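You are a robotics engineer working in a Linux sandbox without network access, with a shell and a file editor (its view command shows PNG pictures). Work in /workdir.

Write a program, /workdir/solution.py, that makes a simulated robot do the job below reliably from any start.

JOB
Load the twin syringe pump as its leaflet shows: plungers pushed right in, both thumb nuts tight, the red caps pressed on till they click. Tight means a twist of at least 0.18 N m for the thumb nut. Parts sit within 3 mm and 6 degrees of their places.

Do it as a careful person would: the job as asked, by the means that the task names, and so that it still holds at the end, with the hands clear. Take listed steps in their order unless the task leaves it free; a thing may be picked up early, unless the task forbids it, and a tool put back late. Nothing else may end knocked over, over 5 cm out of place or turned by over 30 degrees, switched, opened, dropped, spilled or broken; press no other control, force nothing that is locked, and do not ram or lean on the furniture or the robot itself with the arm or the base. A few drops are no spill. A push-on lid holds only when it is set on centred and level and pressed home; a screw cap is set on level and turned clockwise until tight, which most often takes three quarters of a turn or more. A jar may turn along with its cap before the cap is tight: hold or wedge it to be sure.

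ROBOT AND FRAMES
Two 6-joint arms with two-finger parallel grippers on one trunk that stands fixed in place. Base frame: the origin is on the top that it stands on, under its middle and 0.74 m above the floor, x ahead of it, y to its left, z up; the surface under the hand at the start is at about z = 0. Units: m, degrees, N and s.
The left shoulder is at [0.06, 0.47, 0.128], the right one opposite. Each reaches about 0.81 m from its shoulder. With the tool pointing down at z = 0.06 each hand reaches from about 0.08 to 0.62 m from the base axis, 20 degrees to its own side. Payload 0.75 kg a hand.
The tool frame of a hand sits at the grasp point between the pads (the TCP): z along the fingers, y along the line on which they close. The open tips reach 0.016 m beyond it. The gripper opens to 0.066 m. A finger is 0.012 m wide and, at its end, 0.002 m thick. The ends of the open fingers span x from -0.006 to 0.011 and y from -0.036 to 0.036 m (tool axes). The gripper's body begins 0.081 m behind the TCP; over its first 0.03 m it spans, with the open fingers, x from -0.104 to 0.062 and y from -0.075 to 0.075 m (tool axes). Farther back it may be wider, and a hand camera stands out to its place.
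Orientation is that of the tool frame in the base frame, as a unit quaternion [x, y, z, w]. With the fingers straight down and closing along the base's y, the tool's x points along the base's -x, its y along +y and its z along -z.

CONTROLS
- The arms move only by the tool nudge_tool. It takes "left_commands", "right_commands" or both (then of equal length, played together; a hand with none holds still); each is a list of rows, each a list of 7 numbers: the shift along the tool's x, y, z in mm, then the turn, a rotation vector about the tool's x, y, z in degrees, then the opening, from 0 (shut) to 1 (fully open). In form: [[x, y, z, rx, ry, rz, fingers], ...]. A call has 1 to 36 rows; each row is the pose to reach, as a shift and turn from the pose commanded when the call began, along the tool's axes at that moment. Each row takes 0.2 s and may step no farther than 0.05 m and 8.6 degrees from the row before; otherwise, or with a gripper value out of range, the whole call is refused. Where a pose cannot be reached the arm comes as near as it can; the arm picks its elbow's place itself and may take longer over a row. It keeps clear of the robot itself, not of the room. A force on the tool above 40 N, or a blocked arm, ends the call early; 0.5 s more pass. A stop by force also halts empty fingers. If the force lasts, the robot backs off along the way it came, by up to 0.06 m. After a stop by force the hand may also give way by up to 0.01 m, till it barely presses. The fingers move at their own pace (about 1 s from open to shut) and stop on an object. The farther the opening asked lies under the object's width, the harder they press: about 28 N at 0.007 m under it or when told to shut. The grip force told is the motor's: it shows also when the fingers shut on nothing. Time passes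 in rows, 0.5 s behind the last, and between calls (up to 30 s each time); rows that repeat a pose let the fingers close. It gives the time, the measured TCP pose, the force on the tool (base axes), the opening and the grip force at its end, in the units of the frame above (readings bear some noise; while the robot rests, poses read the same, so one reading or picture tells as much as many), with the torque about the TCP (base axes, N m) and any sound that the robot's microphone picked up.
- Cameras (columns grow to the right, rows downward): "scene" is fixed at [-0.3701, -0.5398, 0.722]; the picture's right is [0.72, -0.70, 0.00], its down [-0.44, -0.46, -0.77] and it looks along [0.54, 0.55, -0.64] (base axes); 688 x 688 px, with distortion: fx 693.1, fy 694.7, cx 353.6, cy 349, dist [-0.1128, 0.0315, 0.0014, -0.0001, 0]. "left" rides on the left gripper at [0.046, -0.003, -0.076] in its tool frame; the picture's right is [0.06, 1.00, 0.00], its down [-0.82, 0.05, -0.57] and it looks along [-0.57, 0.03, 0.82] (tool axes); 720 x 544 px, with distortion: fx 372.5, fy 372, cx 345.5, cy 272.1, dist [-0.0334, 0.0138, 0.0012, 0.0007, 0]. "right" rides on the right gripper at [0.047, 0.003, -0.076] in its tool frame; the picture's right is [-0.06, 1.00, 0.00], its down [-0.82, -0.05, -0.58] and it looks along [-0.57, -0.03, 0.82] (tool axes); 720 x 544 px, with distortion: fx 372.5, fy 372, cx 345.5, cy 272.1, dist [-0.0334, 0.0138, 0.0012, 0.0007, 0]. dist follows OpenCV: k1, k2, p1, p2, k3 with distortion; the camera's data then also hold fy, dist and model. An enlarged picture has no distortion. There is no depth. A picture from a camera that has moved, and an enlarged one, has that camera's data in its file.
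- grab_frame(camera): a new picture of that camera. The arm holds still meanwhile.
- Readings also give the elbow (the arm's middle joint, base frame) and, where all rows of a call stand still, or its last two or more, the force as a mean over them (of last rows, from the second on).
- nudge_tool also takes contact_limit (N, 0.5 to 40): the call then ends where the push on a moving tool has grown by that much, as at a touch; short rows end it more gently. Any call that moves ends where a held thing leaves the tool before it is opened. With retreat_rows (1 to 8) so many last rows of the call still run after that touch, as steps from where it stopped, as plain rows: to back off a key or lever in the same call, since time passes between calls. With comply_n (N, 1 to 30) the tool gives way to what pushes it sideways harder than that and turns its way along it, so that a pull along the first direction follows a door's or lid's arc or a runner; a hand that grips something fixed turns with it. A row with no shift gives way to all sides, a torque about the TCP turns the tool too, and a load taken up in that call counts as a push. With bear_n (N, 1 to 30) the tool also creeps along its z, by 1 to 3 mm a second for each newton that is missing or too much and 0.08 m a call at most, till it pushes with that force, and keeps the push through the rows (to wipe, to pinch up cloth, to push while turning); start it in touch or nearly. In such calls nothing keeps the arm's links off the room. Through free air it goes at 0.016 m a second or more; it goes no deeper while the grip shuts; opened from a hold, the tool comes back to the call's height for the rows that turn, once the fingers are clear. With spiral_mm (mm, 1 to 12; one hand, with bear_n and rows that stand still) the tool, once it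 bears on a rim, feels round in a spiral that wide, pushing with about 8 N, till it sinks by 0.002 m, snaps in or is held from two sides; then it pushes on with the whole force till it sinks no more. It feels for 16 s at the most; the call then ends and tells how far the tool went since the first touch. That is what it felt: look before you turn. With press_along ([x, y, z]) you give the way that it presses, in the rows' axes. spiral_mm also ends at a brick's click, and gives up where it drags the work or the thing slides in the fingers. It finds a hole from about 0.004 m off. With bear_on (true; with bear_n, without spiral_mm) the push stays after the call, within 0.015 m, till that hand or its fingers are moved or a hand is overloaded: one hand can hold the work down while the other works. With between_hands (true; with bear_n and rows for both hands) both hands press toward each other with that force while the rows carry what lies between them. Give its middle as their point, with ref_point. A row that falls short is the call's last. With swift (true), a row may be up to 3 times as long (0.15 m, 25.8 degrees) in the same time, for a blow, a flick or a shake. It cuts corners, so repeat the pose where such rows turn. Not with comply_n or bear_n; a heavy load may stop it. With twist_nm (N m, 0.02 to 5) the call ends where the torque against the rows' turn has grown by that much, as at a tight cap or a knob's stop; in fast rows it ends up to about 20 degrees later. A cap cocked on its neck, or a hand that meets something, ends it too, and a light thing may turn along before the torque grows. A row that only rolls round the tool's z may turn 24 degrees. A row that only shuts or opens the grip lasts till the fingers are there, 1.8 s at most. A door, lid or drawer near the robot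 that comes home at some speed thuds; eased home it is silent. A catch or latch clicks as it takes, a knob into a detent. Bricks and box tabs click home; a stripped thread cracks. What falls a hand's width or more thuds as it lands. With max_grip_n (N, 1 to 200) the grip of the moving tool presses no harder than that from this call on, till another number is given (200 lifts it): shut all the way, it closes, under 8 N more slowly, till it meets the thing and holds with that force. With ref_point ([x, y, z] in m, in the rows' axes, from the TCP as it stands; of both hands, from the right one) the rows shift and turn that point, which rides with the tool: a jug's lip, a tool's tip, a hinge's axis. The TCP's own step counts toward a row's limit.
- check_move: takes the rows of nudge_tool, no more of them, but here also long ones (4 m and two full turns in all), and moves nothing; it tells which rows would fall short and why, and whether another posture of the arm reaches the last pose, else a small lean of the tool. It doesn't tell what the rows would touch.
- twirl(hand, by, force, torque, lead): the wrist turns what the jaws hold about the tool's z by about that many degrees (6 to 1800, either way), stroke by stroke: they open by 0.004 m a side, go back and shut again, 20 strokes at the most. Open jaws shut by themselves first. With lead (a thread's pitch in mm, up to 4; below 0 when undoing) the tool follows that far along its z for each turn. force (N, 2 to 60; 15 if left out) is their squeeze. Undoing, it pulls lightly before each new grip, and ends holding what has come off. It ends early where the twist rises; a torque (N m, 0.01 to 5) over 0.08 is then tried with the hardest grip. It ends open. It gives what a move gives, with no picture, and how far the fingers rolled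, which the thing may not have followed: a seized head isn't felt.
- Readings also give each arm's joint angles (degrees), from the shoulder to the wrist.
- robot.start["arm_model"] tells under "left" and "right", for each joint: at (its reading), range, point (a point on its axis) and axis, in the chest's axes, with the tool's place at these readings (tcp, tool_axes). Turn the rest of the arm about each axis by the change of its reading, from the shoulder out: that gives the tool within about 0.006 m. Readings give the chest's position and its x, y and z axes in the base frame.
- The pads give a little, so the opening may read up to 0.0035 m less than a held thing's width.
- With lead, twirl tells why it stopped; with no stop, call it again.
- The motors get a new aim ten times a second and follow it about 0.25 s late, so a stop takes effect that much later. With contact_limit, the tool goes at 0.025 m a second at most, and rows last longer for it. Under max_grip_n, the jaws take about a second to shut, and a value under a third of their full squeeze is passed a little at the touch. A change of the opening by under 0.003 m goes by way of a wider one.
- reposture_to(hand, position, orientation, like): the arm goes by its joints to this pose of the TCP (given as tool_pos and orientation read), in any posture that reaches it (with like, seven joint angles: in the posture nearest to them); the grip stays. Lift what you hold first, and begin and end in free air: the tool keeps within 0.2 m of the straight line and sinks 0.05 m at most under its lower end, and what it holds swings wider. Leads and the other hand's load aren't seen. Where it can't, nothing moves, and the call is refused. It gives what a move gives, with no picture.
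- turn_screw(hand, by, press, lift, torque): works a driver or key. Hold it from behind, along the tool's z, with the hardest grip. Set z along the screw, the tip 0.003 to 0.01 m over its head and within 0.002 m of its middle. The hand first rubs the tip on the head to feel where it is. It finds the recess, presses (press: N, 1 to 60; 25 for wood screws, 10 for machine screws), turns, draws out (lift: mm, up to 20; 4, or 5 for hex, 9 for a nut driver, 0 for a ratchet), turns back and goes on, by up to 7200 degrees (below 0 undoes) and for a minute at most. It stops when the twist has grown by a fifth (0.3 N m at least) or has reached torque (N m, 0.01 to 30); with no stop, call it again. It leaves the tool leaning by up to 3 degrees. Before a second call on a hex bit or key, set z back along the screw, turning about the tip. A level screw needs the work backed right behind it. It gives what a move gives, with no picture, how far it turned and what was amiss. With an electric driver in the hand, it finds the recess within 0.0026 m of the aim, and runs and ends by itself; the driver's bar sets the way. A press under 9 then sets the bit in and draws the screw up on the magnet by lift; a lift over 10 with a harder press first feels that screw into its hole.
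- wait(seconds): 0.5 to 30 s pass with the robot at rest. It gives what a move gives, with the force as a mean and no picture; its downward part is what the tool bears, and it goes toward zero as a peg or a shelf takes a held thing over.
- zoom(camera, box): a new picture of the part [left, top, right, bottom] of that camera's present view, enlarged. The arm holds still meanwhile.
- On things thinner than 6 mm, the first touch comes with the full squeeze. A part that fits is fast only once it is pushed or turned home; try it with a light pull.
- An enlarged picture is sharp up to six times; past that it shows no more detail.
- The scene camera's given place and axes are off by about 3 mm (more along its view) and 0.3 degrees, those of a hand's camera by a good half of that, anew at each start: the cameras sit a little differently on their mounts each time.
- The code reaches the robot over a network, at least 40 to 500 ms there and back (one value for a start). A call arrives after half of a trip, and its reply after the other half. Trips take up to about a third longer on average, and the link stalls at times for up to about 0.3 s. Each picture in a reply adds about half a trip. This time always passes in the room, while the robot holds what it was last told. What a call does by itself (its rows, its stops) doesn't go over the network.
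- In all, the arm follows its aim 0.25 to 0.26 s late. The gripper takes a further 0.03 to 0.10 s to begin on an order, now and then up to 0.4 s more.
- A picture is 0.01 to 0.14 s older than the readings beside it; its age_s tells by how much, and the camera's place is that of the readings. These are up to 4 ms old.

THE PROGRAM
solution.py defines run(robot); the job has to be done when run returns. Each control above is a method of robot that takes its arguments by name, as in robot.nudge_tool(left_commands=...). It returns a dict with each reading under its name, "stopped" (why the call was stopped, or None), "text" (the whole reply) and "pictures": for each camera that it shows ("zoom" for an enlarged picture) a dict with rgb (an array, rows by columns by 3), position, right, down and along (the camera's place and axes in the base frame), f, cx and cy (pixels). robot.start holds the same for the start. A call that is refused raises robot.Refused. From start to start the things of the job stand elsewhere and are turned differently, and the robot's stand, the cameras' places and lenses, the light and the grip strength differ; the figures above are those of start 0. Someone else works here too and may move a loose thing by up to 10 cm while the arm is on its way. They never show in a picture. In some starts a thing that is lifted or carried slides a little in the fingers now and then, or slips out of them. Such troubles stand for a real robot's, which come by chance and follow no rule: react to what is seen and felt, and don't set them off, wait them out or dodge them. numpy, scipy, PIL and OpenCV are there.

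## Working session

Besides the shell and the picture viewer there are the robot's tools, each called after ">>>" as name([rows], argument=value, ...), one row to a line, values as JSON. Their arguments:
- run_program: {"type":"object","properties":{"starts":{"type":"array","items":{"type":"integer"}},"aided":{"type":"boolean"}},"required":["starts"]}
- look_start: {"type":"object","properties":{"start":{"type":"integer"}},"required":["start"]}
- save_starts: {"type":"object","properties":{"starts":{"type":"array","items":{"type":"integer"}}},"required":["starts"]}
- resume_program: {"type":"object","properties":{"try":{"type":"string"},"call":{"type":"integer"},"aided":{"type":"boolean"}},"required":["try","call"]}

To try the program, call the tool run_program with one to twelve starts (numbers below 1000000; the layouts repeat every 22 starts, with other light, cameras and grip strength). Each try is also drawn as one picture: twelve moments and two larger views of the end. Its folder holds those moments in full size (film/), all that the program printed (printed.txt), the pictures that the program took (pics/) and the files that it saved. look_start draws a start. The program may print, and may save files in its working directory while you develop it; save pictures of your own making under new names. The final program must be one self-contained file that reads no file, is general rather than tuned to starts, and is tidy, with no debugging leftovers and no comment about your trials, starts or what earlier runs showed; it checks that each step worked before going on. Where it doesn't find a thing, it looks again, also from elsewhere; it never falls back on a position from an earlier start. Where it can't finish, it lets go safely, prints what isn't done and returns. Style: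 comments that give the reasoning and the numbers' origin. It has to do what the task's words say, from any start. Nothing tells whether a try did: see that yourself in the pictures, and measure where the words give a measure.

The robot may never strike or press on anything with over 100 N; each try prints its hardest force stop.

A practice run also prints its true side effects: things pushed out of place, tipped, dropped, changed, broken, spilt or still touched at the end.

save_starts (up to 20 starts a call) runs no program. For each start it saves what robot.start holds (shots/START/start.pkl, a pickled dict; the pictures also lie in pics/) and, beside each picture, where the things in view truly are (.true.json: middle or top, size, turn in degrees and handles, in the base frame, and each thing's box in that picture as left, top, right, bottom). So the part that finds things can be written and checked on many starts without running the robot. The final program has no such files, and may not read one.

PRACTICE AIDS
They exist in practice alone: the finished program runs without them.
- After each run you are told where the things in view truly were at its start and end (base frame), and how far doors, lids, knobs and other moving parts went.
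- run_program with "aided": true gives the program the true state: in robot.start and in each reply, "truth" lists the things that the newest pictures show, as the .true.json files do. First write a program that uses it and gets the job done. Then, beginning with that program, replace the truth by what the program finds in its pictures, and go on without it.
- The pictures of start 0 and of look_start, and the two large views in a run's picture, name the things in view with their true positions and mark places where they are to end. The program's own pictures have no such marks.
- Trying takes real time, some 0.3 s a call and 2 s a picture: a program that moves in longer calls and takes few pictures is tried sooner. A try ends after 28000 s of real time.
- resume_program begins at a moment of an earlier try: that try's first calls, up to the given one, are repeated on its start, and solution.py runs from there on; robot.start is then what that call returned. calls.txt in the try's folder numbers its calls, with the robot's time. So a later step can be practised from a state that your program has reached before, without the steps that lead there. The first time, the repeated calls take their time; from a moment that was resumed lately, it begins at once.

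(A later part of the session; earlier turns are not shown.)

```bash
cd /workdir && sed -n '/^\[522\]/,/^\[545\]/p' runs/041_start26/log.txt | cut -c1-190 | grep -v "guess"; echo; sed -n '/^\[522\]/,/^\[550\]/p' runs/041_start44/log.txt | cut -c1-190 | grep -v "guess"; grep -A8 "^--- 538 " runs/041_start44/replies.txt | cut -c1-300; echo;  sed -n '/^\[470\]/,/^\[500\]/p' runs/041_start54/log.txt | cut -c1-190 | grep -v "guess"
```

```text
[522] look right pump 0.82/226 plung 0.91/39 cam [-0.5  0.3 -0.4 -0.   0.1  0.1] 0.2s
[522]   == released plunger -0.22092607945693732 0.9638496156971411 []
[522] CHECKPOINT seat 6 yoke
[522] plan yoke cost 1.2 right grip 15 gape 17 False
[525]    flips [-114.   -77.4  -40.4]
[525]    ground yoke [0.4 0.3] 0.1 doubt 0 up [ 0.3  0.4 57.3]
[525] look right board 0.89/145 yoke 0.95/177 cam [ 1.3 -1.1 -0.4  0.  -0.3 -0.1] 0.4s
[527]    flips [-141.1  -88.9  -46.5]
[527]    ground yoke [0.4 0.3] 0.1 doubt 0 up [ 0.3  0.3 57.3]
[527] look right board 0.85/95 yoke 0.96/195 cam [-0.4  0.2  0.2 -0.  -0.   0. ] 0.7s
[532]    flips [-154.8  -97.5  -52.1]
[532]    ground yoke [0.3 0.2] 0.1 doubt 0 up [ 0.2  0.3 57.3]
[532] look right board 0.86/83 yoke 0.95/208 cam [-0.1  0.1  0.1  0.   0.   0.1] 0.4s
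[535]    flips [-62.3 -87.  -29.4]
[535] look right board 0.89/127 yoke 0.62/156 cam [ 0.1  0.4 -0.5  0.1 -0.   0. ] 1.2s
[535] held [ 5.3  9.5 38.4] 0.0435 24.2
[535] TROUBLE the yoke sits in the hand so that it cannot go to its place 
[535] CHECKPOINT seat 6 yoke
[537]    flips [-67.4 -93.2 -28. ]
[537] look right board 0.87/126 yoke 0.63/166 cam [-0.   0.3  0.3  0.   0.   0. ] 1.0s
[540]    push left 18.9 borne 3.1 [1.2 1.1 0. ] [ 0.4 -0.2  0.1] F [ 3.1 -0.1  6.2]
[541]    push left 16.5 borne 4.8 [1.1 2.5 0. ] [ 0.4 -0.4 -0. ] F [-0.3 -1.2 15.3]
[542]    push left 16.4 borne 10.6 [1.2 2.6 0. ] [ 0.4 -0.4 -0. ] F [-0.2 -2.8 19.7]
[548] look scene pump 0.88/144 board 0.68/248 cam [ 0.1 -0.1 -0.1 -0.   0.   0. ] 0.2s
[551] look right pump 0.88/132 board 0.83/344 cam [-0.2 -1.1 -2.  -0.1  0.   0. ] 0.2s
[551]    ground yoke [1.7 6. ] 1.8 doubt 0 up [ -0.3   5.2 -57.1]
[554] look right pump 0.90/117 board 0.88/353 cam [ 0.6 -0.2  0.3 -0.  -0.1 -0. ] 0.2s
[554]    flips [ -6.5  24.2 -42. ]
[554]    ground yoke [1.1 4.3] 1.3 doubt 0 up [ 0.   0.9 57.3]
[554] look right yoke 0.72/150 cam [-0.1  0.1 -0.   0.   0.  -0. ] 0.7s
[554] plan yoke cost 1.2 right grip 15 gape 17 False
[557]    flips [-117.1  -77.   -40. ]
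[557]    ground yoke [0.7 0.7] 0.1 doubt 0 up [ 0.5  0.6 57.3]
[557] look right board 0.88/158 yoke 0.96/186 cam [-0.3  0.2  0.1  0.1 -0.2 -0.1] 0.4s
[560]    flips [-138.6  -92.5  -48.7]
[560]    ground yoke [0.5 0.3] 0.0 doubt 0 up [ 0.4  0.4 57.3]
[560] look right board 0.88/103 yoke 0.95/198 cam [ 0.1  0.2  0.1  0.  -0.   0. ] 0.8s
[563]    flips [-150.9  -97.7  -51.7]
[563]    ground yoke [0.4 0.2] 0.1 doubt 0 up [ 0.3  0.3 57.3]
[563] look right board 0.87/94 yoke 0.94/210 cam [ 0.1 -0.2 -0.   0.  -0.   0. ] 0.4s
[566]    flips [-141.9  -95.6  -43.8]
[566] look right board 0.89/143 yoke 0.94/164 cam [-0.3  0.6 -0.1  0.1  0.   0.1] 0.3s
[566] held [-2.3  7.6 31.3] 0.0437 24.0
[568]    flips [-126.6  -62.5  -42.4]
[568] look right pump 0.92/175 board 0.77/195 yoke 0.81/145 cam [-0.4 -1.6 -1.7 -0.  -0.1  0.1] 1.2s
[568] align [ 0.6  0.1 -2. ] [-1.1 -0.5 -1.1]
[570]    flips [-123.2  -64.3  -37.1]
[570] look right pump 0.90/158 board 0.75/156 yoke 0.81/135 cam [ 0.5 -0.5 -0.4 -0.1 -0.1 -0. ] 0.5s
[570] align [-0.1  0.2  1.2] [-0.8 -0.3 -0.1]
[571]    flips [-123.3  -63.8  -37.8]
[571] look right pump 0.90/160 board 0.75/154 yoke 0.82/135 cam [ 0.1 -0.1 -0.1 -0.  -0.  -0. ] 0.6s
[571] align [-0.   0.3 -0.7] [-0.8 -0.3 -0.1]
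[572]    push left 51.7 borne 0.3 [ 1.4 -0.1  0. ] [ 0.   0.1 -0.1] F [ 4.1 21.5  2.1]
[573]    push left 47.9 borne -0.3 [ 1.3 -0.3  0. ] [ 0.   0.  -0.1] F [ 4.4 22.3  2. ]
[574]    push left 44.6 borne 0.3 [ 1.1 -0.2  0. ] [-0.1  0.  -0. ] F [ 4.2 22.5  1.6]
[575]    push left 38.4 borne 0.1 [ 1.1 -0.2  0. ] [ 0.   0.2 -0. ] F [ 4.  21.5  1.4]
[576]    push left 29.8 borne 0.1 [ 1.1 -0.5  0. ] [ 0.   0.1 -0. ] F [ 3.  21.7  1.3]
[577]    push left 21.6 borne 0.3 [ 0.9 -0.3  0. ] [ 0.2  0.1 -0.2] F [ 3.6 19.6  0.4]
[578]    push left 16.0 borne 2.7 [1.4 0.2 0. ] [ 0.3  0.3 -0.2] F [ 2.7 15.3  1.1]
[579]    push left 10.7 borne 3.6 [1.3 0.3 0. ] [ 0.4  0.2 -0.2] F [ 2.7 14.4  1.2]
[580]    push left 6.3 borne 4.4 [1.2 0.2 0. ] [0.5 0.2 0.2] F [ 2.3 14.   1.3]
[581]    push left 2.3 borne 5.1 [1.2 0.2 0. ] [0.6 0.2 0.3] F [2.  9.5 1.2]
[582]    push left 1.0 borne 6.2 [1.2 0.2 0. ] [0.6 0.2 0.3] F [ 2.6 12.9  3.4]
[583]    push left 1.0 borne 7.4 [1.2 0.2 0. ] [0.6 0.2 0.3] F [-0.3  3.6  1.7]
[584]    push left 1.0 borne 8.3 [1.2 0.3 0. ] [0.7 0.2 0.2] F [2.5 7.9 6.1]
[585]    push left 1.0 borne 9.4 [1.2 0.3 0. ] [0.7 0.2 0.2] F [ 2.5 11.2  7.8]
[586]    push left 0.9 borne 10.1 [1.2 0.2 0. ] [0.8 0.2 0.3] F [ 2.6 12.1  8.6]
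[588]    flips [-115.1  -55.1  -33.1]
[588] look right pump 0.79/132 board 0.65/96 yoke 0.86/137 cam [ 0.2  0.3 -1.2  0.  -0.3 -0.1] 0.6s
[588]   == pushed short 1.2 aside 0.6
[591] look right pump 0.87/250 board 0.71/120 yoke 0.91/146 cam [-0.2 -0.5  0.6  0.   0.2  0.1] 0.4s
[591]   == released yoke 0.14051816685211813 0.8939901634751735 []
[591] CHECKPOINT seat 7 thumb nut
[591] plan thumb nut cost 0.8 right grip 0 gape 17 False
[594]    hub 0.95 0.03
[594]    ground thumb nut [0. 0.] 0.6 doubt 0 up [-0.   0.  57.3]
[594] look right board 0.88/91 thumb 0.76/58 cam [ 1.1 -1.9 -0.8 -0.5 -0.1 -0. ] 0.2s
[596]    hub 0.93 0.03
[596]    ground thumb nut [-0.   0.1] 0.6 doubt 0 up [-0.   0.1 57.3]
[596] look right board 0.76/55 thumb 0.77/73 cam [-0.   0.1  0.8  0.1  0.   0.1] 0.7s
[604]    hub 0.91 0.04
[604]    ground thumb nut [0. 0.] 0.4 doubt 0 up [-0.   0.  57.3]
[604] look right board 0.79/45 thumb 0.74/87 cam [-0.1  0.4  0.7  0.3  0.1  0. ] 0.8s
[614]    hub 0.90 0.06
[614] look right board 0.86/60 thumb 0.81/55 cam [-0.3  0.1  0.3  0.3  0.   0.1] 0.1s
[614] held [-0.8 -0.  20.4] 0.0245 24.0
[616]    hub 0.91 0.07
[616] look right pump 0.88/227 thumb 0.82/35 cam [-0.6 -0.1 -1.1 -0.2  0.2  0.2] 0.3s
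[616] align [ 1.5  0.4 -1.5] [ 0.1 -0.1 -0.4]
[618]    hub 0.90 0.08
[618] look right pump 0.89/238 thumb 0.81/34 cam [ 0.   0.  -0.1 -0.  -0.  -0. ] 0.3s
[618] align [ 1.3 -0.2  0. ] [ 0.   1.  -0.2]
[624]    hub 0.90 0.09
[624] look right pump 0.88/242 thumb 0.77/35 cam [ 0.2  0.  -0.   0.   0.  -0. ] 0.2s
[624] align [ 1.   0.2 -0.3] [-0.1 -0.1 -0. ]
[627]    hub 0.90 0.09
[627] look right pump 0.89/241 thumb 0.75/38 cam [ 0.1 -0.  -0.   0.   0.   0. ] 0.2s
[627] align [ 0.2 -0.4  0.1] [ 0.1 -0.3 -0.1]
[628]    push left 8.4 borne 1.7 [ 0.2 -0.3  0. ] [ 0.1  0.1 -0. ] F [1.3 5.2 3. ]
[629]    push left 5.0 borne 1.3 [ 0.2 -0.5 -0. ] [ 0.1  0.1 -0. ] F [0.7 6.6 3.4]
[630]    push left 0.7 borne -0.1 [ 0.6 -0.2  0. ] [ 0.1 -0.2 -0. ] F [ 3.5 14.8  5.8]
[631]    push left 0.6 borne 0.8 [ 0.7 -0.2  0. ] [ 0.1 -0.2 -0. ] F [ 3.  10.7  6. ]
[632]    push left 0.6 borne 1.5 [ 0.7 -0.1  0. ] [-0.  -0.3 -0. ] F [ 3.2 14.   7. ]
[633]    push left 0.6 borne 2.1 [ 0.7 -0.1  0. ] [-0.  -0.5 -0. ] F [ 2.6 12.9  6.7]
[634]    push left 0.5 borne 2.7 [ 0.7 -0.1  0. ] [ 0.  -0.5 -0. ] F [ 3.2 12.1  9.7]
[636]    hub 0.89 0.09
[636] look right pump 0.87/235 thumb 0.79/42 cam [-0.2 -0.  -0.1 -0.   0.  -0. ] 0.2s
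[636]   == pushed short -0.6 aside 0.6
[642] look right pump 0.82/208 board 0.68/149 thumb 0.83/58 cam [ 0.  -1.3 -1.8  0.1 -0.1  0.1] 0.3s
[642] stroke 0.4892887938754619 0.33573800165574563
[648] 0.1101416296166202 [0.0, 0.0, -0.01, 0.02, 0.05]
[653] look right pump 0.77/196 board 0.72/176 thumb 0.85/57 cam [ 0.5  0.1 -0.6  0.1 -0.2  0. ] 0.3s
[653] stroke -0.26097158939905 0.44950775660675224
[660] 0.11060391057932759 [0.0, 0.0, 0.02, 0.04, 0.01]
[665] look right pump 0.82/154 board 0.72/176 thumb 0.84/57 cam [-0.  -0.2  0.1 -0.   0.  -0.1] 0.3s
[665] stroke -0.7770942810892489 0.5502170366092428
[674] 0.111071425741278 [0.0, 0.0, 0.05, 0.0, 0.01]
[679] look right pump 0.81/156 board 0.73/179 thumb 0.85/54 cam [ 0.1 -0.2  0.1 -0.   0.   0. ] 0.3s
[679] stroke -1.562574177152048 0.554953223521433
[689] 0.1094108583858185 [0.0, 0.0, 0.02, 0.02, 0.05]
[694] look right pump 0.80/152 board 0.72/177 thumb 0.83/57 cam [-0.1 -0.1 -0.   0.  -0.  -0. ] 0.3s
[694] stroke -2.4655468636012805 0.5591859878487168
[700] 0.11125054184933818 [0.0, 0.0, 0.03, 0.0, 0.0]
[705] look right pump 0.82/153 board 0.71/172 thumb 0.80/58 cam [ 0.  -0.1 -0.1  0.  -0.   0. ] 0.5s
[705] stroke -3.2578197606298955 0.6204956911820945
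[710] 0.11021101921484322 [0.0, 0.0, 0.02, 0.02, 0.02]
[715] look right pump 0.79/157 board 0.71/175 thumb 0.78/58 cam [ 0.   0.1 -0.1 -0.   0.   0. ] 0.3s
[715] stroke -4.18243856220215 0.6333005655232257
[738] 0.11779709471432266 [0.0, 0.0, 0.01, 0.05, 0.01, 0.0, -0.0, 0.06, 0.06, 0.06, 0.07, 0.07, 0.01, 0.05, 0.01, -0.02, 0.01, 0.01, 0.03, 0.03, -0.01, -0.02, 0.04, 0.09]
[743] look right pump 0.80/157 board 0.70/174 thumb 0.80/56 cam [ 0.1 -0.  -0.1  0.   0.  -0. ] 0.3s
[743] stroke -4.80708852829575 0.6464629787270543
[752] 0.11780459779027819 [0.0, 0.0, 0.12, 0.19, 0.16, 0.24, 0.22, 0.3, 0.29, 0.31]
[755] look right pump 0.81/178 board 0.77/179 thumb 0.84/49 cam [ 0.2 -0.7 -0.3 -0.1  0.   0. ] 0.3s
[755]   == released thumb nut -5.00912957640267 0.5006817470172564 []
[755] CHECKPOINT seat 8 cap
[755] plan cap cost 4.0 right grip 5 gape 17 [310. -31.   6.   0.   0.   1.]
[758]    ground cap [0.5 0. ] -0.7 doubt 0 up [ 0.1 -0.4 57.3]
[758] look right pump 0.00/0 board 0.89/304 cap 0.89/45 | board 0.88/308 cap 0.89/45 cam [ 0.1  0.  -0.3  0.2 -0.1 -0.2] 0.9s
[760]    ground cap [0.5 0. ] -0.6 doubt 0 up [ 0.1 -0.4 57.3]
[760] look right board 0.89/248 cap 0.91/58 cam [-0.4  0.3 -0.1  0.3  0.   0. ] 0.3s
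[762]    ground cap [0.5 0. ] -0.7 doubt 0 up [ 0.1 -0.5 57.3]
[762] look right board 0.87/201 cap 0.87/71 cam [ 0.1 -0.3 -0.2 -0.1  0.   0. ] 0.3s
[765] look right board 0.88/235 cap 0.86/44 cam [-0.1 -0.1  0.1 -0.1 -0.  -0. ] 0.2s
[765] held [15.2 -0.2 12.2] 0.0118 23.5
[767] look right pump 0.97/26 board 0.87/32 cap 0.87/44 cam [ 0.3  0.2  0.3 -0.1 -0.   0.1] 0.1s
[770]    push left 9.5 borne -3.7 [-1.7 -0.5  0. ] [-0.1  0.2 -0.3] F [1.5 1.4 3. ]
[771]    push left 7.7 borne -1.6 [-1.9 -0.8  0. ] [-0.1  0.2 -0.3] F [-0.5 -1.4  7. ]
[772]    push left 7.6 borne 2.9 [-1.7 -0.6  0. ] [-0.1  0.1 -0.3] F [ 1.5  1.2 12.8]
[773]    push left 7.5 borne 5.5 [-1.7 -0.2  0. ] [ 0.   0.  -0.3] F [ 0.  -2.5 16.2]
[774]    push left 7.4 borne 6.1 [-1.5  0.4  0. ] [ 0.1 -0.2 -0.3] F [-1.8 -2.8 17.6]
[778]    ground cap [0.4 0. ] -1.0 doubt 0 up [ 0.1 -0.2 57.3]
[778] look right pump 0.96/22 board 0.87/32 cap 0.90/51 cam [ 0.   0.2 -0.3 -0.  -0.1 -0. ] 0.3s
[778] plan cap cost 0.3 left grip 16 gape 17 False
[783]    ground cap [-0. -0.] -0.8 doubt 0 up [ 0.1  0.  57.3]
[783] look left pump 0.96/20 board 0.55/37 cap 0.91/46 cam [-0.4  1.  -0.4  0.5  0.6 -0. ] 1.1s
[788]    ground cap [-0.1 -0. ] -0.7 doubt 0 up [ 0.1  0.1 57.3]
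[788] look left pump 0.92/15 board 0.57/4 cap 0.91/55 | pump 0.92/15 cap 0.92/55 cam [ 0.6 -0.1 -0.6  0.   0.1  0. ] 0.3s
[790]    ground cap [-0.3 -0. ] -0.6 doubt 0 up [ 0.1  0.2 57.3]
[790] look left pump 0.68/3 board 0.62/2 cap 0.92/64 | board 0.73/2 cap 0.93/63 | cap 0.93/63 cam [ 0.4 -0.2 -0.5 -0.   0.  -0. ] 0.4s
[794] look left pump 0.59/20 board 0.71/32 cap 0.93/32 cam [ 2.3 -1.5  1.5  0.3  0.4  0.3] 0.7s
[794] held [-11.2   0.2  14.3] 0.0121 24.1
[796] look left pump 0.91/123 board 0.85/24 barre 0.91/72 cap 0.93/24 cam [-1.   0.6 -0.6 -0.1 -0.2 -0.2] 0.3s
[796] align [ 5.2 -2.6 -1.7] [ 0.6 -0.7 -0.6]
[798] look left pump 0.90/109 board 0.94/12 barre 0.89/79 cap 0.93/24 cam [ 0.4 -0.2 -0.1  0.  -0.  -0. ] 0.4s
[798] align [-0.7 -0.2  0.9] [-0.2  0.8 -0.2]
[806] look left pump 0.88/111 board 0.94/12 barre 0.87/78 cap 0.91/20 cam [-0.3  0.2  0.3 -0.  -0.1 -0. ] 0.2s
[806] align [ 1.6 -0.1  0.7] [ 0.5  0.5 -0.3]
[810] look left pump 0.90/106 board 0.88/13 barre 0.89/72 cap 0.92/21 cam [ 0.3 -0.1  0.1  0.   0.  -0. ] 0.3s
[810] align [-0.2  0.1 -0.2] [ 0.   0.3 -0. ]
[811]    push left 12.2 borne 0.2 [-0.4 -0.   0.2] [-0.1 -0.1 -0.1] F [-0.9  6.2 -1.2]
[812]    push left 10.0 borne 0.5 [-0.5 -0.  -0.5] [ 0.   0.  -0.1] F [ 0.1  6.5 -1.7]
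[813]    push left 6.2 borne 0.2 [-0.5 -0.  -0.8] [ 0.   0.  -0.2] F [ 0.   6.6 -1.1]
[814] SOUND heard: snap
[814]    push left 4.0 borne 1.1 [-0.3  0.  -1.6] [-0.   0.3 -0.4] F [-1.  10.  -2.6]
[817] look left pump 0.94/167 board 0.89/145 cap 0.94/35 cam [-0.2 -0.4 -0.1 -0.1  0.   0.1] 0.3s
[817]   == released cap -0.29720738882645437 1.6037625832268232 ['snap']
[817] CHECKPOINT seat 9 cap
[817] plan cap cost 3.9 right grip 5 gape 17 [310. -31.   6.   0.   0.   1.]
[822]    ground cap [ 0.4 -0. ] -0.5 doubt 0 up [-0.1 -0.4 57.3]
[822] look right board 0.89/335 cap 0.89/45 cam [ 0.5 -0.5 -0.3  0.1 -0.1 -0.1] 0.3s
[824]    ground cap [0.4 0. ] -0.5 doubt 0 up [-0.1 -0.4 57.3]
[824] look right board 0.90/312 cap 0.90/58 cam [-0.1  0.3  0.2  0.3  0.   0. ] 0.2s
[827]    ground cap [0.5 0. ] -0.7 doubt 0 up [-0.1 -0.4 57.3]
[827] look right board 0.88/263 cap 0.88/70 cam [-0.1 -0.3 -0.5 -0.2  0.   0.1] 0.3s
[830] look right board 0.87/243 cap 0.87/44 cam [-0.2  0.   0.1  0.   0.  -0.1] 0.2s
[830] held [14.2 -0.2 12.5] 0.0122 23.5
[832] look right pump 0.96/23 board 0.84/32 cap 0.86/44 cam [-0.1  0.7 -1.  -0.1 -0.1  0.1] 0.1s
[835]    push left 12.2 borne -2.2 [-2.  -1.8  0. ] [-0.5  0.4  0.1] F [ 0.  -1.7  3.5]
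[836]    push left 9.1 borne -1.7 [-1.9 -1.7  0. ] [-0.4  0.4 -0. ] F [-4.4 -6.6  4.1]
[837]    push left 9.0 borne 2.8 [-1.9 -1.6  0. ] [-0.4  0.4 -0. ] F [-1.9 -4.4  9.6]
[838]    push left 9.0 borne 5.5 [-1.7 -1.4  0. ] [-0.3  0.4 -0.1] F [-2.  -6.2 14.8]
[839]    push left 9.0 borne 6.4 [-1.8 -0.9  0. ] [-0.3  0.3 -0.1] F [-2.4 -4.2 15.4]
[843]    ground cap [ 1. -0.] 0.2 doubt 0 up [-0.4 -0.4 57.3]
[843] look right pump 0.97/22 board 0.89/34 cap 0.92/50 cam [ 0.   0.1 -0.3 -0.   0.  -0. ] 0.2s
[843] plan cap cost 0.3 left grip 16 gape 17 False
[848]    ground cap [ 0.4 -0. ] -1.4 doubt 0 up [-0.4 -0.3 57.3]
[848] look left pump 0.63/21 board 0.67/51 cap 0.87/46 cam [-1.5  0.5  2.4  0.8  0.7  1.1] 1.1s
[852]    ground cap [ 0.2 -0. ] -1.4 doubt 0 up [-0.4 -0.2 57.3]
[852] look left pump 0.81/15 board 0.71/14 cap 0.92/53 cam [ 0.8  0.6 -1.7  0.2  0.5  0.1] 0.2s
[857]    ground cap [-0.1  0. ] -1.2 doubt 0 up [-0.4  0.1 57.3]
[857] look left pump 0.00/0 board 0.65/3 cap 0.92/64 | board 0.65/3 cap 0.92/63 | cap 0.92/64 cam [ 0.7 -0.1 -1.2  0.   0.1  0. ] 0.4s
[860] look left pump 0.71/19 board 0.70/33 cap 0.94/32 cam [ 0.4 -0.8  0.9  0.1  0.1 -0.3] 0.8s
[860] held [-10.8   0.1  13.5] 0.0121 24.1
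[862] look left pump 0.88/110 board 0.79/17 barre 0.90/73 cap 0.95/24 cam [-1.   1.1 -0.8 -0.2 -0.  -0.2] 0.3s
[862] align [ 5.4 -2.3 -4.3] [ 0.3 -1.8 -0.3]
[864] look left pump 0.90/134 board 0.77/21 barre 0.88/76 cap 0.95/24 cam [ 0.  -0.3 -0.2 -0.  -0.  -0. ] 0.3s
[864] align [-0.8 -0.3  1.5] [0.1 0.3 0. ]
[866] look left pump 0.88/123 board 0.78/19 barre 0.89/78 cap 0.93/20 cam [-0.1  0.   0.1 -0.  -0.  -0. ] 0.3s
[866] align [ 0.1 -0.1 -0. ] [0.1 0.1 0. ]
[867]    push left 12.4 borne -0.2 [-0.2 -0.  -0.1] [-0.1 -0.  -0. ] F [-3.5  6.7 -0.8]
[868]    push left 9.3 borne -0.3 [-0.1  0.  -0.5] [-0.   0.1 -0. ] F [-2.2  6.9 -2.3]
[869]    push left 5.5 borne -0.3 [ 0.2  0.  -0.4] [ 0.1 -0.  -0. ] F [-3.5  6.7 -1.2]
< truncated lines 213-256 >
...0.5  0.3] F [ 0.4 -3.1  1.5]
[572]    push left 14.4 borne 0.8 [ 0.1 -0.4  0. ] [-0.1  0.3  0.4] F [-0.2  1.3  2.7]
[573]    push left 11.1 borne 0.7 [ 0.4 -0.1  0. ] [-0.1  0.   0.4] F [-1.1  1.4  1.8]
[574]    push left 8.5 borne 4.5 [0.5 0.3 0. ] [-0.1  0.2  0.4] F [-0.2  5.9  9.2]
[575]    push left 8.5 borne 7.7 [0.6 0.4 0. ] [-0.1  0.   0.4] F [ 0.1  1.9 12.8]
[579]    flips [-124.5  -79.9  -44.3]
[579]    ground yoke [-0.2 -0.3] 0.2 doubt 0 up [ 0.2  0.2 57.3]
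[579] look right pump 0.91/27 board 0.87/272 yoke 0.95/195 cam [-0.4 -0.6 -0.1 -0.1  0.1  0. ] 1.1s
[579] plan yoke cost 1.1 right grip 6 gape 17 False
[582]    flips [-115.3  -58.1  -43.6]
[582]    ground yoke [ 0.1 -0.3] 0.3 doubt 0 up [-0.   0.2 57.3]
[582] look right pump 0.78/135 board 0.88/248 yoke 0.97/155 cam [ 0.1 -0.2  0.2 -0.   0.2  0.2] 0.5s
[584]    flips [-138.9  -75.7  -47.9]
[584]    ground yoke [ 0.1 -0.3] 0.3 doubt 0 up [-0.   0.3 57.3]
[584] look right pump 0.81/66 board 0.86/180 yoke 0.96/188 cam [ 0.1 -0.  -0.3 -0.   0.1  0. ] 0.6s
[586]    flips [-157.1  -85.8  -52.7]
[586]    ground yoke [ 0.  -0.4] 0.3 doubt 0 up [-0.   0.4 57.3]
[586] look right pump 0.83/22 board 0.82/133 yoke 0.94/206 cam [ 0.2  0.  -0.1 -0.   0.1 -0. ] 0.7s
[589]    flips [-155.6  -76.8  -50.2]
[589] look right pump 0.74/71 board 0.90/156 yoke 0.92/170 cam [-0.1  0.3 -0.6  0.1 -0.1  0.2] 0.5s
[589] held [ 4.4 -7.8 31.7] 0.0434 32.7
[591]    flips [-113.4  -49.1  -37.2]
[591] look right pump 0.91/104 board 0.72/208 yoke 0.82/134 cam [ 0.9 -0.9 -1.7  0.  -0.   0.3] 0.6s
[591] align [ 3.5 -3.2 -3. ] [ 0.1 -0.2 -0.7]
[593]    flips [-115.   -56.3  -44.3]
[593] look right pump 0.82/105 board 0.68/206 yoke 0.85/125 cam [-0.3 -0.5 -0.4 -0.   0.1  0. ] 0.7s
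[593] align [1.1 0.3 1.1] [ 0.6  0.1 -0.1]
[595]    flips [-114.1  -56.6  -43.8]
[595] look right pump 0.81/104 board 0.67/205 yoke 0.84/125 cam [-0.2  0.3 -0.1 -0.1  0.   0. ] 0.6s
[595] align [-0.5  0.1 -0.1] [ 0.3  0.  -0. ]
[596]    push left 50.6 borne 1.2 [-0.1  0.4  0. ] [-0.3  0.   0. ] F [ 2.1 18.4  1.9]
[597]    push left 46.1 borne 0.7 [ 0.  -0.3 -0. ] [ 0.1 -0.1  0. ] F [ 3.6 23.2  1.8]
[598]    push left 42.4 borne 0.1 [ 0.1 -0.9 -0. ] [ 0.  -0.1 -0.1] F [ 3.6 22.8  1.8]
[599]    push left 38.5 borne 0.9 [ 0.1 -0.7 -0. ] [-0.1  0.   0. ] F [ 2.7 19.8  2.2]
[600]    push left 28.5 borne -1.0 [-0.1 -0.2 -0. ] [-0.2  0.2  0. ] F [ 2.9 20.6  0.8]
[601]    push left 20.5 borne -0.7 [ 0.2 -0.6 -0. ] [-0.2  0.3 -0.1] F [ 3.  20.1  0.4]
[602]    push left 13.5 borne -0.0 [-0.6 -0.6 -0. ] [-0.5  0.4  0.2] F [ 2.4 18.5  1.9]
[603]    push left 7.3 borne 1.5 [-0.7  0.1 -0. ] [-0.8  0.4  0.3] F [ 1.1 13.6  1.6]
[604]    push left 2.3 borne 3.2 [-0.6 -0.2 -0. ] [-0.9  0.4  0.2] F [ 0.6 15.9  3.5]
[605]    push left 2.2 borne 5.3 [-0.6 -0.2 -0. ] [-1.   0.3  0.3] F [ 0.4 14.7  5.8]
[606]    push left 1.7 borne 6.8 [-0.5  0.1 -0. ] [-1.3  0.2  0.4] F [ 1.1 13.   6.8]
[607]    push left 1.8 borne 8.3 [-0.4  0.2 -0. ] [-1.5  0.1  0.4] F [ 0.8 11.9  8.6]
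[608]    push left 1.8 borne 10.0 [-0.4  0.3  0. ] [-1.5  0.1  0.4] F [0.8 8.3 9.6]
[609]    push left 1.8 borne 10.7 [-0.4  0.3  0. ] [-1.5  0.1  0.4] F [-0.3  9.   9.9]
[611]    flips [-113.7  -62.   -35.2]
[611] look right pump 0.76/127 board 0.46/120 yoke 0.84/127 | pump 0.74/130 yoke 0.84/126 cam [ 0.1 -0.3 -1.9 -0.   0.4  0. ] 2.8s
[611]   == pushed short 1.7 aside 0.5
[614] look right pump 0.82/209 board 0.66/180 yoke 0.90/115 cam [-0.1 -0.3  0.7  0.  -0.2  0.1] 0.5s
[614]   == released yoke 0.5940924709231487 0.35715624933328016 []
[614] CHECKPOINT seat 7 thumb nut
[614] plan thumb nut cost 0.7 right grip 0 gape 17 False
[617]    hub 0.95 0.02
[617]    ground thumb nut [ 0.1 -0.1] 0.4 doubt 0 up [-0.  -0.1 57.3]
[617] look right board 0.93/56 thumb 0.84/57 cam [-0.2 -0.9 -0.1  0.2 -0.1 -0. ] 0.2s
[619]    hub 0.94 0.05
[619]    ground thumb nut [ 0.2 -0.1] 0.4 doubt 0 up [-0.  -0.1 57.3]
[619] look right board 0.93/50 thumb 0.80/74 cam [ 0.  -0.4  0.4  0.  -0.   0. ] 0.2s
[625]    hub 0.90 0.07
[625]    ground thumb nut [ 0.2 -0.1] 0.5 doubt 0 up [-0.  -0.2 57.3]
[625] look right board 0.87/43 thumb 0.79/86 cam [ 0.3 -0.3  0.3 -0.   0.   0. ] 0.2s
[632]    hub 0.90 0.13
[632] look right board 0.91/47 thumb 0.84/56 cam [-0.3 -0.2 -0.2  0.1 -0.1 -0. ] 0.1s
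[632] held [ 0.3 -0.  20.6] 0.0239 32.8
[634]    hub 0.91 0.09
[634] look right pump 0.90/213 thumb 0.79/35 cam [-0.4 -0.1 -1.4 -0.2  0.1  0.1] 0.2s
[634] align [ 1.7  1.1 -3.1] [ 0.  -0.3 -0.1]
[636]    hub 0.91 0.10
[636] look right pump 0.88/196 thumb 0.81/33 cam [ 0.1  0.2  0.1 -0.   0.1  0. ] 0.2s
[636] align [-0.5 -1.3 -0.1] [-0.  -0.  -0.1]
[639]    hub 0.90 0.10
[639] look right pump 0.88/205 thumb 0.77/35 cam [ 0.1 -0.1 -0.1  0.   0.   0. ] 0.3s
[639] align [-0.5 -0.7 -0.4] [-0.1  0.2  0. ]
[641]    hub 0.90 0.09
[641] look right pump 0.88/237 thumb 0.79/34 cam [ 0.   0.  -0.1 -0.   0.  -0. ] 0.2s
[641] align [-0.2 -0.4 -0.4] [-0.1  0.4  0.3]
[642]    push left 10.1 borne 0.7 [0.  1.9 0. ] [-0.  -0.5  0.1] F [ 1.4 16.4  2.4]
[643]    push left 5.9 borne -0.2 [-0.   1.8  0. ] [-0.1 -0.4  0.1] F [ 3.6 18.5  3.5]
[644]    push left 5.5 borne 1.9 [0.2 1.3 0. ] [-0.1 -0.7  0.1] F [ 3.9 17.8  5.8]
[645]    push left 5.2 borne 4.5 [0.3 1.  0. ] [ 0.  -0.8  0.1] F [ 1.3 13.1  8. ]
[646]    push left 4.7 borne 6.9 [0.  0.8 0. ] [-0.1 -1.   0.1] F [ 1.2 10.5 11. ]
[647]    push left 1.5 borne 6.8 [-0.2  0.3  0. ] [-0.1 -1.   0.1] F [-0.9  1.5  4.7]
[648]    push left 0.5 borne 7.2 [-0.3  0.2  0. ] [-0.1 -1.2  0.1] F [ 2.5 10.3 11.1]
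[649]    push left 0.5 borne 8.0 [-0.3  0.2  0. ] [-0.1 -1.2  0.1] F [0.9 3.2 8. ]
[650]    push left 0.5 borne 8.8 [-0.2  0.2  0. ] [-0.1 -1.2  0.1] F [-0.1 -0.5  8.1]
[651]    push left 0.5 borne 9.6 [-0.2  0.2  0. ] [-0.1 -1.2  0.1] F [ 0.8  3.5 10.1]
[652]    push left 0.5 borne 10.4 [-0.2  0.2  0. ] [-0.1 -1.2  0.1] F [ 1.3  5.8 12.5]
[654]    hub 0.89 0.09
[654] look right pump 0.87/231 thumb 0.85/41 cam [-0.1 -0.1  0.  -0.   0.  -0. ] 0.2s
[654]   == pushed short -0.1 aside 0.4
[660] look right pump 0.85/195 board 0.69/142 thumb 0.84/55 cam [-1.1 -0.3 -1.3  0.2 -0.3 -0.1] 0.2s
[660] stroke 0.5475576295835483 0.09612327408930978
[667] 0.10878665052309594 [0.0, 0.0, 0.01, 0.03, -0.02]
[672] look right pump 0.86/154 board 0.72/178 thumb 0.85/59 cam [-0.   0.1 -0.2  0.  -0.1  0. ] 0.3s
[672] stroke -0.39780855991421954 0.2565319419985499
[677] 0.10618548533168556 [0.0, 0.0, 0.06, 0.02, 0.01]
[682] look right pump 0.85/146 board 0.72/171 thumb 0.86/58 cam [ 0.3 -0.2  0.  -0.  -0.   0. ] 0.3s
[682] stroke -1.1009883436163626 0.38940837657665944
[686] 0.10935641715638764 [0.0, 0.0, 0.07, 0.04, 0.05]
[691] look right pump 0.85/153 board 0.72/176 thumb 0.84/57 cam [ 0.1 -0.   0.  -0.  -0.  -0. ] 0.3s
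[691] stroke -1.8909728314408591 0.42418769110057636
[695] 0.10645138420704475 [0.0, 0.0, 0.04, -0.0, 0.02]
[700] look right pump 0.84/159 board 0.72/174 thumb 0.83/58 cam [-0.   0.2 -0.2  0.  -0.  -0. ] 0.3s
[700] stroke -2.615205800458772 0.4897065709843285
[706] 0.10567964484229715 [0.0, 0.0, 0.02, 0.0, -0.01]
[711] look right pump 0.85/157 board 0.72/177 thumb 0.83/57 cam [-0.  -0.1  0.1  0.  -0.   0. ] 0.4s
[711] stroke -3.375354007298028 0.5535648920370366
[717] 0.10882602715472686 [0.0, 0.0, 0.06, 0.07, 0.04]
[722] look right pump 0.85/160 board 0.71/176 thumb 0.81/62 cam [ 0.3 -0.1 -0.   0.   0.   0. ] 0.3s
[722] stroke -4.255097555676345 0.553138929473995
[748] 0.10764573638414257 [0.0, 0.0, 0.05, 0.01, 0.05, 0.01, 0.01, 0.04, 0.04, 0.06, 0.02, 0.03, 0.01, 0.01, -0.01, 0.02, 0.01, -0.01, 0.0, 0.07, 0.03, 0.03, 0.04, 0.09]
[753] look right pump 0.85/162 board 0.72/171 thumb 0.79/54 cam [-0.2 -0.  -0.1  0.  -0.1 -0. ] 0.2s
[753] stroke -5.170078782492365 0.5174676728952466
[762] 0.10925002869852407 [0.0, 0.0, 0.06, 0.17, 0.26, 0.21, 0.15, 0.2, 0.33]
[766] look right pump 0.85/154 board 0.71/173 thumb 0.83/58 cam [-0.1  0.2 -0.   0.  -0.  -0. ] 0.5s
[766] stroke -5.245425190480401 0.5059705435805294
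[778] 0.1111894466034453 [0.0, 0.0, 0.18, 0.25, 0.32, 0.33]
[781] look right pump 0.88/214 board 0.72/160 thumb 0.86/47 cam [ 0.2 -0.5 -0.5  0.1 -0.1  0.1] 0.4s
[781]   == released thumb nut -5.342340764803909 0.4740022222404678 []
[781] CHECKPOINT seat 8 cap
[781] plan cap cost 4.3 right grip 5 gape 17 [280. -31.   6.   0.   0.   1.]
[784]    ground cap [0.4 0. ] -0.6 doubt 0 up [-0.  -0.3 57.3]
[784] look right pump 0.00/0 board 0.90/302 cap 0.92/45 | board 0.90/303 cap 0.92/45 cam [ 0.3  0.  -0.7  0.2  0.  -0.2] 0.6s
[786]    ground cap [0.4 0. ] -0.6 doubt 0 up [-0.  -0.3 57.3]
[786] look right board 0.90/255 cap 0.91/59 cam [ 0.1  0.5  0.3  0.3  0.1 -0. ] 0.3s
[789]    ground cap [0.5 0. ] -0.6 doubt 0 up [-0.  -0.4 57.3]
[789] look right board 0.87/203 cap 0.89/71 cam [-0.2 -0.5 -0.3 -0.1  0.1 -0. ] 0.2s
[792] look right board 0.90/234 cap 0.88/44 cam [-0.1 -0.1 -0.  -0.1  0.   0. ] 0.2s
[792] held [15.2  0.  11.9] 0.0115 33.4
[794] look right pump 0.98/33 board 0.90/47 cap 0.86/44 cam [ 0.3 -0.4  1.   0.  -0.   0.1] 0.1s
[797]    push left 8.9 borne -3.2 [-0.9 -0.7  0. ] [-0.3  0.7  0.1] F [-1.2 -2.5  2.6]
[798]    push left 7.0 borne -0.7 [-0.5  0.3  0. ] [ 0.1  0.6 -0.3] F [1.8 5.5 7.7]
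[799]    push left 6.9 borne 4.2 [-0.3  0.7  0. ] [ 0.2  0.4 -0.2] F [ 1.4  2.8 14.5]
[800]    push left 6.7 borne 5.6 [-0.   1.1  0. ] [ 0.4  0.1 -0.3] F [ 1.7  2.1 14.7]
[801]    push left 6.7 borne 6.5 [0.2 1.5 0. ] [ 0.5  0.  -0.2] F [ 0.7 -0.9 17.4]
[805]    ground cap [0.2 0. ] -2.0 doubt 0 up [ 0.5 -0.1 57.3]
[805] look right pump 0.98/31 board 0.87/46 cap 0.93/52 cam [ 0.1  0.3 -0.7  0.  -0.1 -0. ] 0.3s
[805] plan cap cost 0.9 left grip 16 gape 17 False
[810]    ground cap [0.2 0. ] -0.6 doubt 0 up [ 0.5 -0.1 57.3]
[810] look left pump 0.88/60 board 0.66/107 cap 0.91/44 cam [-0.6 -0.2  1.1  0.1  0.2 -0. ] 0.3s
[813]    ground cap [0.1 0. ] -0.6 doubt 0 up [ 0.5 -0.  57.3]
[813] look left pump 0.96/34 board 0.70/49 cap 0.92/52 cam [ 0.1  0.1 -0.7  0.1  0.1  0. ] 0.3s
[820]    ground cap [-0.1 -0. ] -0.6 doubt 0 up [ 0.5  0.1 57.3]
[820] look left pump 0.93/24 board 0.67/41 cap 0.94/61 cam [-0.1 -0.2 -0.2  0.  -0.1  0.1] 0.2s
[824] look left pump 0.92/54 board 0.58/70 cap 0.94/26 cam [-0.7  0.3  1.2  0.3  0.3  0.1] 1.0s
[824] held [-12.1   0.1  12.6] 0.0118 33.2
[826] look left pump 0.89/116 board 0.86/19 barre 0.89/71 cap 0.96/19 cam [-0.1  0.3 -0.8  0.  -0.1 -0.1] 0.3s
[826] align [ 2.1 -2.6 -3.5] [ 0.3 -0.7  0.3]
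[828] look left pump 0.89/104 board 0.80/10 barre 0.86/73 cap 0.96/19 cam [ 0.1 -0.4  0.1  0.  -0.1 -0. ] 0.3s
[828] align [-1.7 -0.3  1. ] [-0.1  0.2  0. ]
[830] look left pump 0.85/102 board 0.92/11 barre 0.85/70 cap 0.95/16 cam [ 0.   0.1 -0.  -0.  -0.   0. ] 0.4s
[830] align [-1.  -0.1 -0.9] [-0.2 -0.7 -0.1]
[833] look left pump 0.88/110 board 0.89/11 barre 0.86/75 cap 0.95/17 cam [-0.   0.1 -0.1 -0.   0.   0. ] 0.3s
[833] align [-0.1 -0.3  0.5] [-0.1  0.1 -0.1]
[834]    push left 11.5 borne -0.6 [0.5 0.  0.3] [ 0.1 -0.   0.1] F [-0.4  6.9 -1.8]
[835]    push left 8.2 borne -0.7 [ 0.3  0.  -0.2] [0.1 0.1 0. ] F [-0.2  7.8 -0.5]
[836]    push left 4.1 borne -0.4 [-0.2 -0.  -0.7] [0.1 0.2 0. ] F [-0.3  8.6 -0.9]
[837] SOUND heard: snap
[837]    push left 3.0 borne 1.8 [-0.2 -0.  -0.5] [ 0.3  0.9 -0.1] F [-2.9 13.3  4. ]
[840] look left pump 0.94/156 board 0.86/128 cap 0.93/34 cam [ 0.3 -0.3  0.1 -0.1  0.1 -0. ] 0.3s
[840]   == released cap -0.5132390717125963 1.699971656049026 ['snap']
[840] CHECKPOINT seat 9 cap
[840] plan cap cost 4.5 right grip 5 gape 17 [280. -31.   6.   0.   0.   1.]
[844]    ground cap [2.3 0. ] -1.1 doubt 0 up [-0.1 -0.7 57.3]
[844] look right board 0.91/341 cap 0.90/46 cam [-0.   0.  -0.7  0.1  0.1 -0.1] 0.2s
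[846]    ground cap [0.8 0. ] -0.8 doubt 0 up [-0.1 -0.5 57.3]
[846] look right board 0.91/316 cap 0.92/59 cam [ 0.1  0.4  0.3  0.2  0.1 -0. ] 0.3s
[854]    ground cap [0.7 0. ] -0.8 doubt 0 up [-0.1 -0.6 57.3]
[854] look right board 0.90/280 cap 0.90/71 cam [-0.1 -0.7 -0.4 -0.1  0.1  0.1] 0.3s
[861] look right board 0.89/246 cap 0.88/46 cam [-0.   0.2 -0.1 -0.  -0.  -0. ] 0.2s
[861] held [15.7  0.1 12.4] 0.0121 32.4
[863] look right pump 0.98/34 board 0.89/46 cap 0.87/46 cam [-0.6  0.5 -1.5 -0.  -0.1 -0. ] 0.2s
[866]    push left 11.8 borne -2.6 [-0.1 -2.1  0. ] [-0.1  0.2  0.1] F [-0.2  1.1  3.8]
[867]    push left 9.5 borne -1.7 [-0.3 -2.3  0. ] [-0.1  0.2  0.1] F [0.1 1.8 6.7]
[868]    push left 9.3 borne 2.3 [-0.2 -2.2  0. ] [0.  0.2 0.1] F [-2.7 -3.6 10.8]
[869]    push left 9.3 borne 5.6 [ 0.1 -1.7  0. ] [0.1 0.1 0.1] F [-0.8  1.7 16.4]
[870]    push left 9.3 borne 6.3 [ 0.4 -1.2  0. ] [ 0.2 -0.2  0.1] F [-1.7 -3.7 16.9]
[874]    ground cap [ 0.2 -0. ] 0.7 doubt 0 up [ 0.2 -0.1 57.3]
[874] look right pump 0.98/32 board 0.90/45 cap 0.91/51 cam [ 0.1 -0.1 -0.1  0.   0.   0. ] 0.3s
[874] plan cap cost 0.4 left grip 16 gape 17 False
[879]    ground cap [0.2 0. ] 0.0 doubt 0 up [ 0.2 -0.1 57.3]
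[879] look left pump 0.90/58 board 0.60/105 cap 0.91/44 cam [-0.3 -0.2  0.3  0.1  0.2  0. ] 1.0s
[884]    ground cap [0. 0.] -0.1 doubt 0 up [ 0.2 -0.  57.3]
[884] look left pump 0.95/33 board 0.72/47 cap 0.92/51 cam [-0.1  0.2 -0.8  0.1  0.1 -0. ] 0.3s
[886]    ground cap [-0.1 -0. ] -0.3 doubt 0 up [ 0.2  0.1 57.3]
[886] look left pump 0.94/25 board 0.71/43 cap 0.93/61 cam [ 0.1 -0.1  0.2 -0.1 -0.1  0. ] 0.3s
[890] look left pump 0.95/55 board 0.56/76 cap 0.94/30 cam [-0.5  0.1  0.6  0.3  0.2  0.1] 0.7s
[890] held [-10.5   0.2  12.4] 0.012 32.8
[892] look left pump 0.86/122 board 0.77/20 barre 0.92/68 cap 0.95/23 cam [-0.2 -0.2 -0.6 -0.  -0.  -0.1] 0.3s
[892] align [ 0.8 -3.  -2.5] [-0.  -1.4 -0.5]
[894] look left pump 0.86/129 board 0.74/20 barre 0.86/78 cap 0.94/24 cam [-0.3 -0.4  0.1 -0.  -0.  -0. ] 0.3s
[894] align [-0.8  0.2  1. ] [ 0.2  0.2 -0.2]
[896] look left pump 0.85/119 board 0.83/19 barre 0.83/72 cap 0.93/21 cam [ 0.1  0.2 -0.1 -0.   0.  -0. ] 0.3s
[896] align [-0.4  0.1 -1.2] [-0.3 -0.2  0.1]
[898] look left pump 0.87/119 board 0.77/19 barre 0.84/71 cap 0.94/21 cam [-0.1  0.  -0.1  0.  -0.  -0. ] 0.3s
[898] align [-0.7  0.1 -0.7] [-0.3 -0.2 -0.1]
[899]    push left 10.4 borne 0.0 [-0.7 -0.   0.8] [0.1 0.  0. ] F [-2.4  7.1 -0.9]
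[900]    push left 9.4 borne 0.8 [-0.6 -0.   0.1] [ 0.2  0.3 -0.1] F [-1.1  8.7 -1.8]
[901]    push left 6.2 borne 1.2 [-1.1 -0.  -1. ] [ 0.4  0.6 -0.1] F [-3.   9.5 -3.9]
[902] SOUND heard: snap
[902]    push left 3.1 borne 2.1 [-0.9 -0.  -1.8] [ 0.3  0.9 -0.3] F [-5.5 13.6 -1.7]
[905] look left pump 0.94/167 board 0.85/94 cap 0.92/35 cam [ 0.3 -0.3 -0.1 -0.1 -0.  -0. ] 0.3s
[905]   == released cap -0.49228537264235994 1.6868919395110338 ['snap']
[907] END
--- 538 nudge_tool {'max_grip_n': 200}
time_s: 901.4
left_tool_pos: [0.3347, 0.4767, 0.3311]
left_orientation: [0.023, 1.0, 0.019, 0.008]
left_force: [0.2, 0.0, -0.9]
left_mean force: [-0.01, 0.09, 0.1]
left_ft_torque: [-0.02, -0.01, 0.0]
left_opening: 0.0357
left_finger_force: 0.0
```

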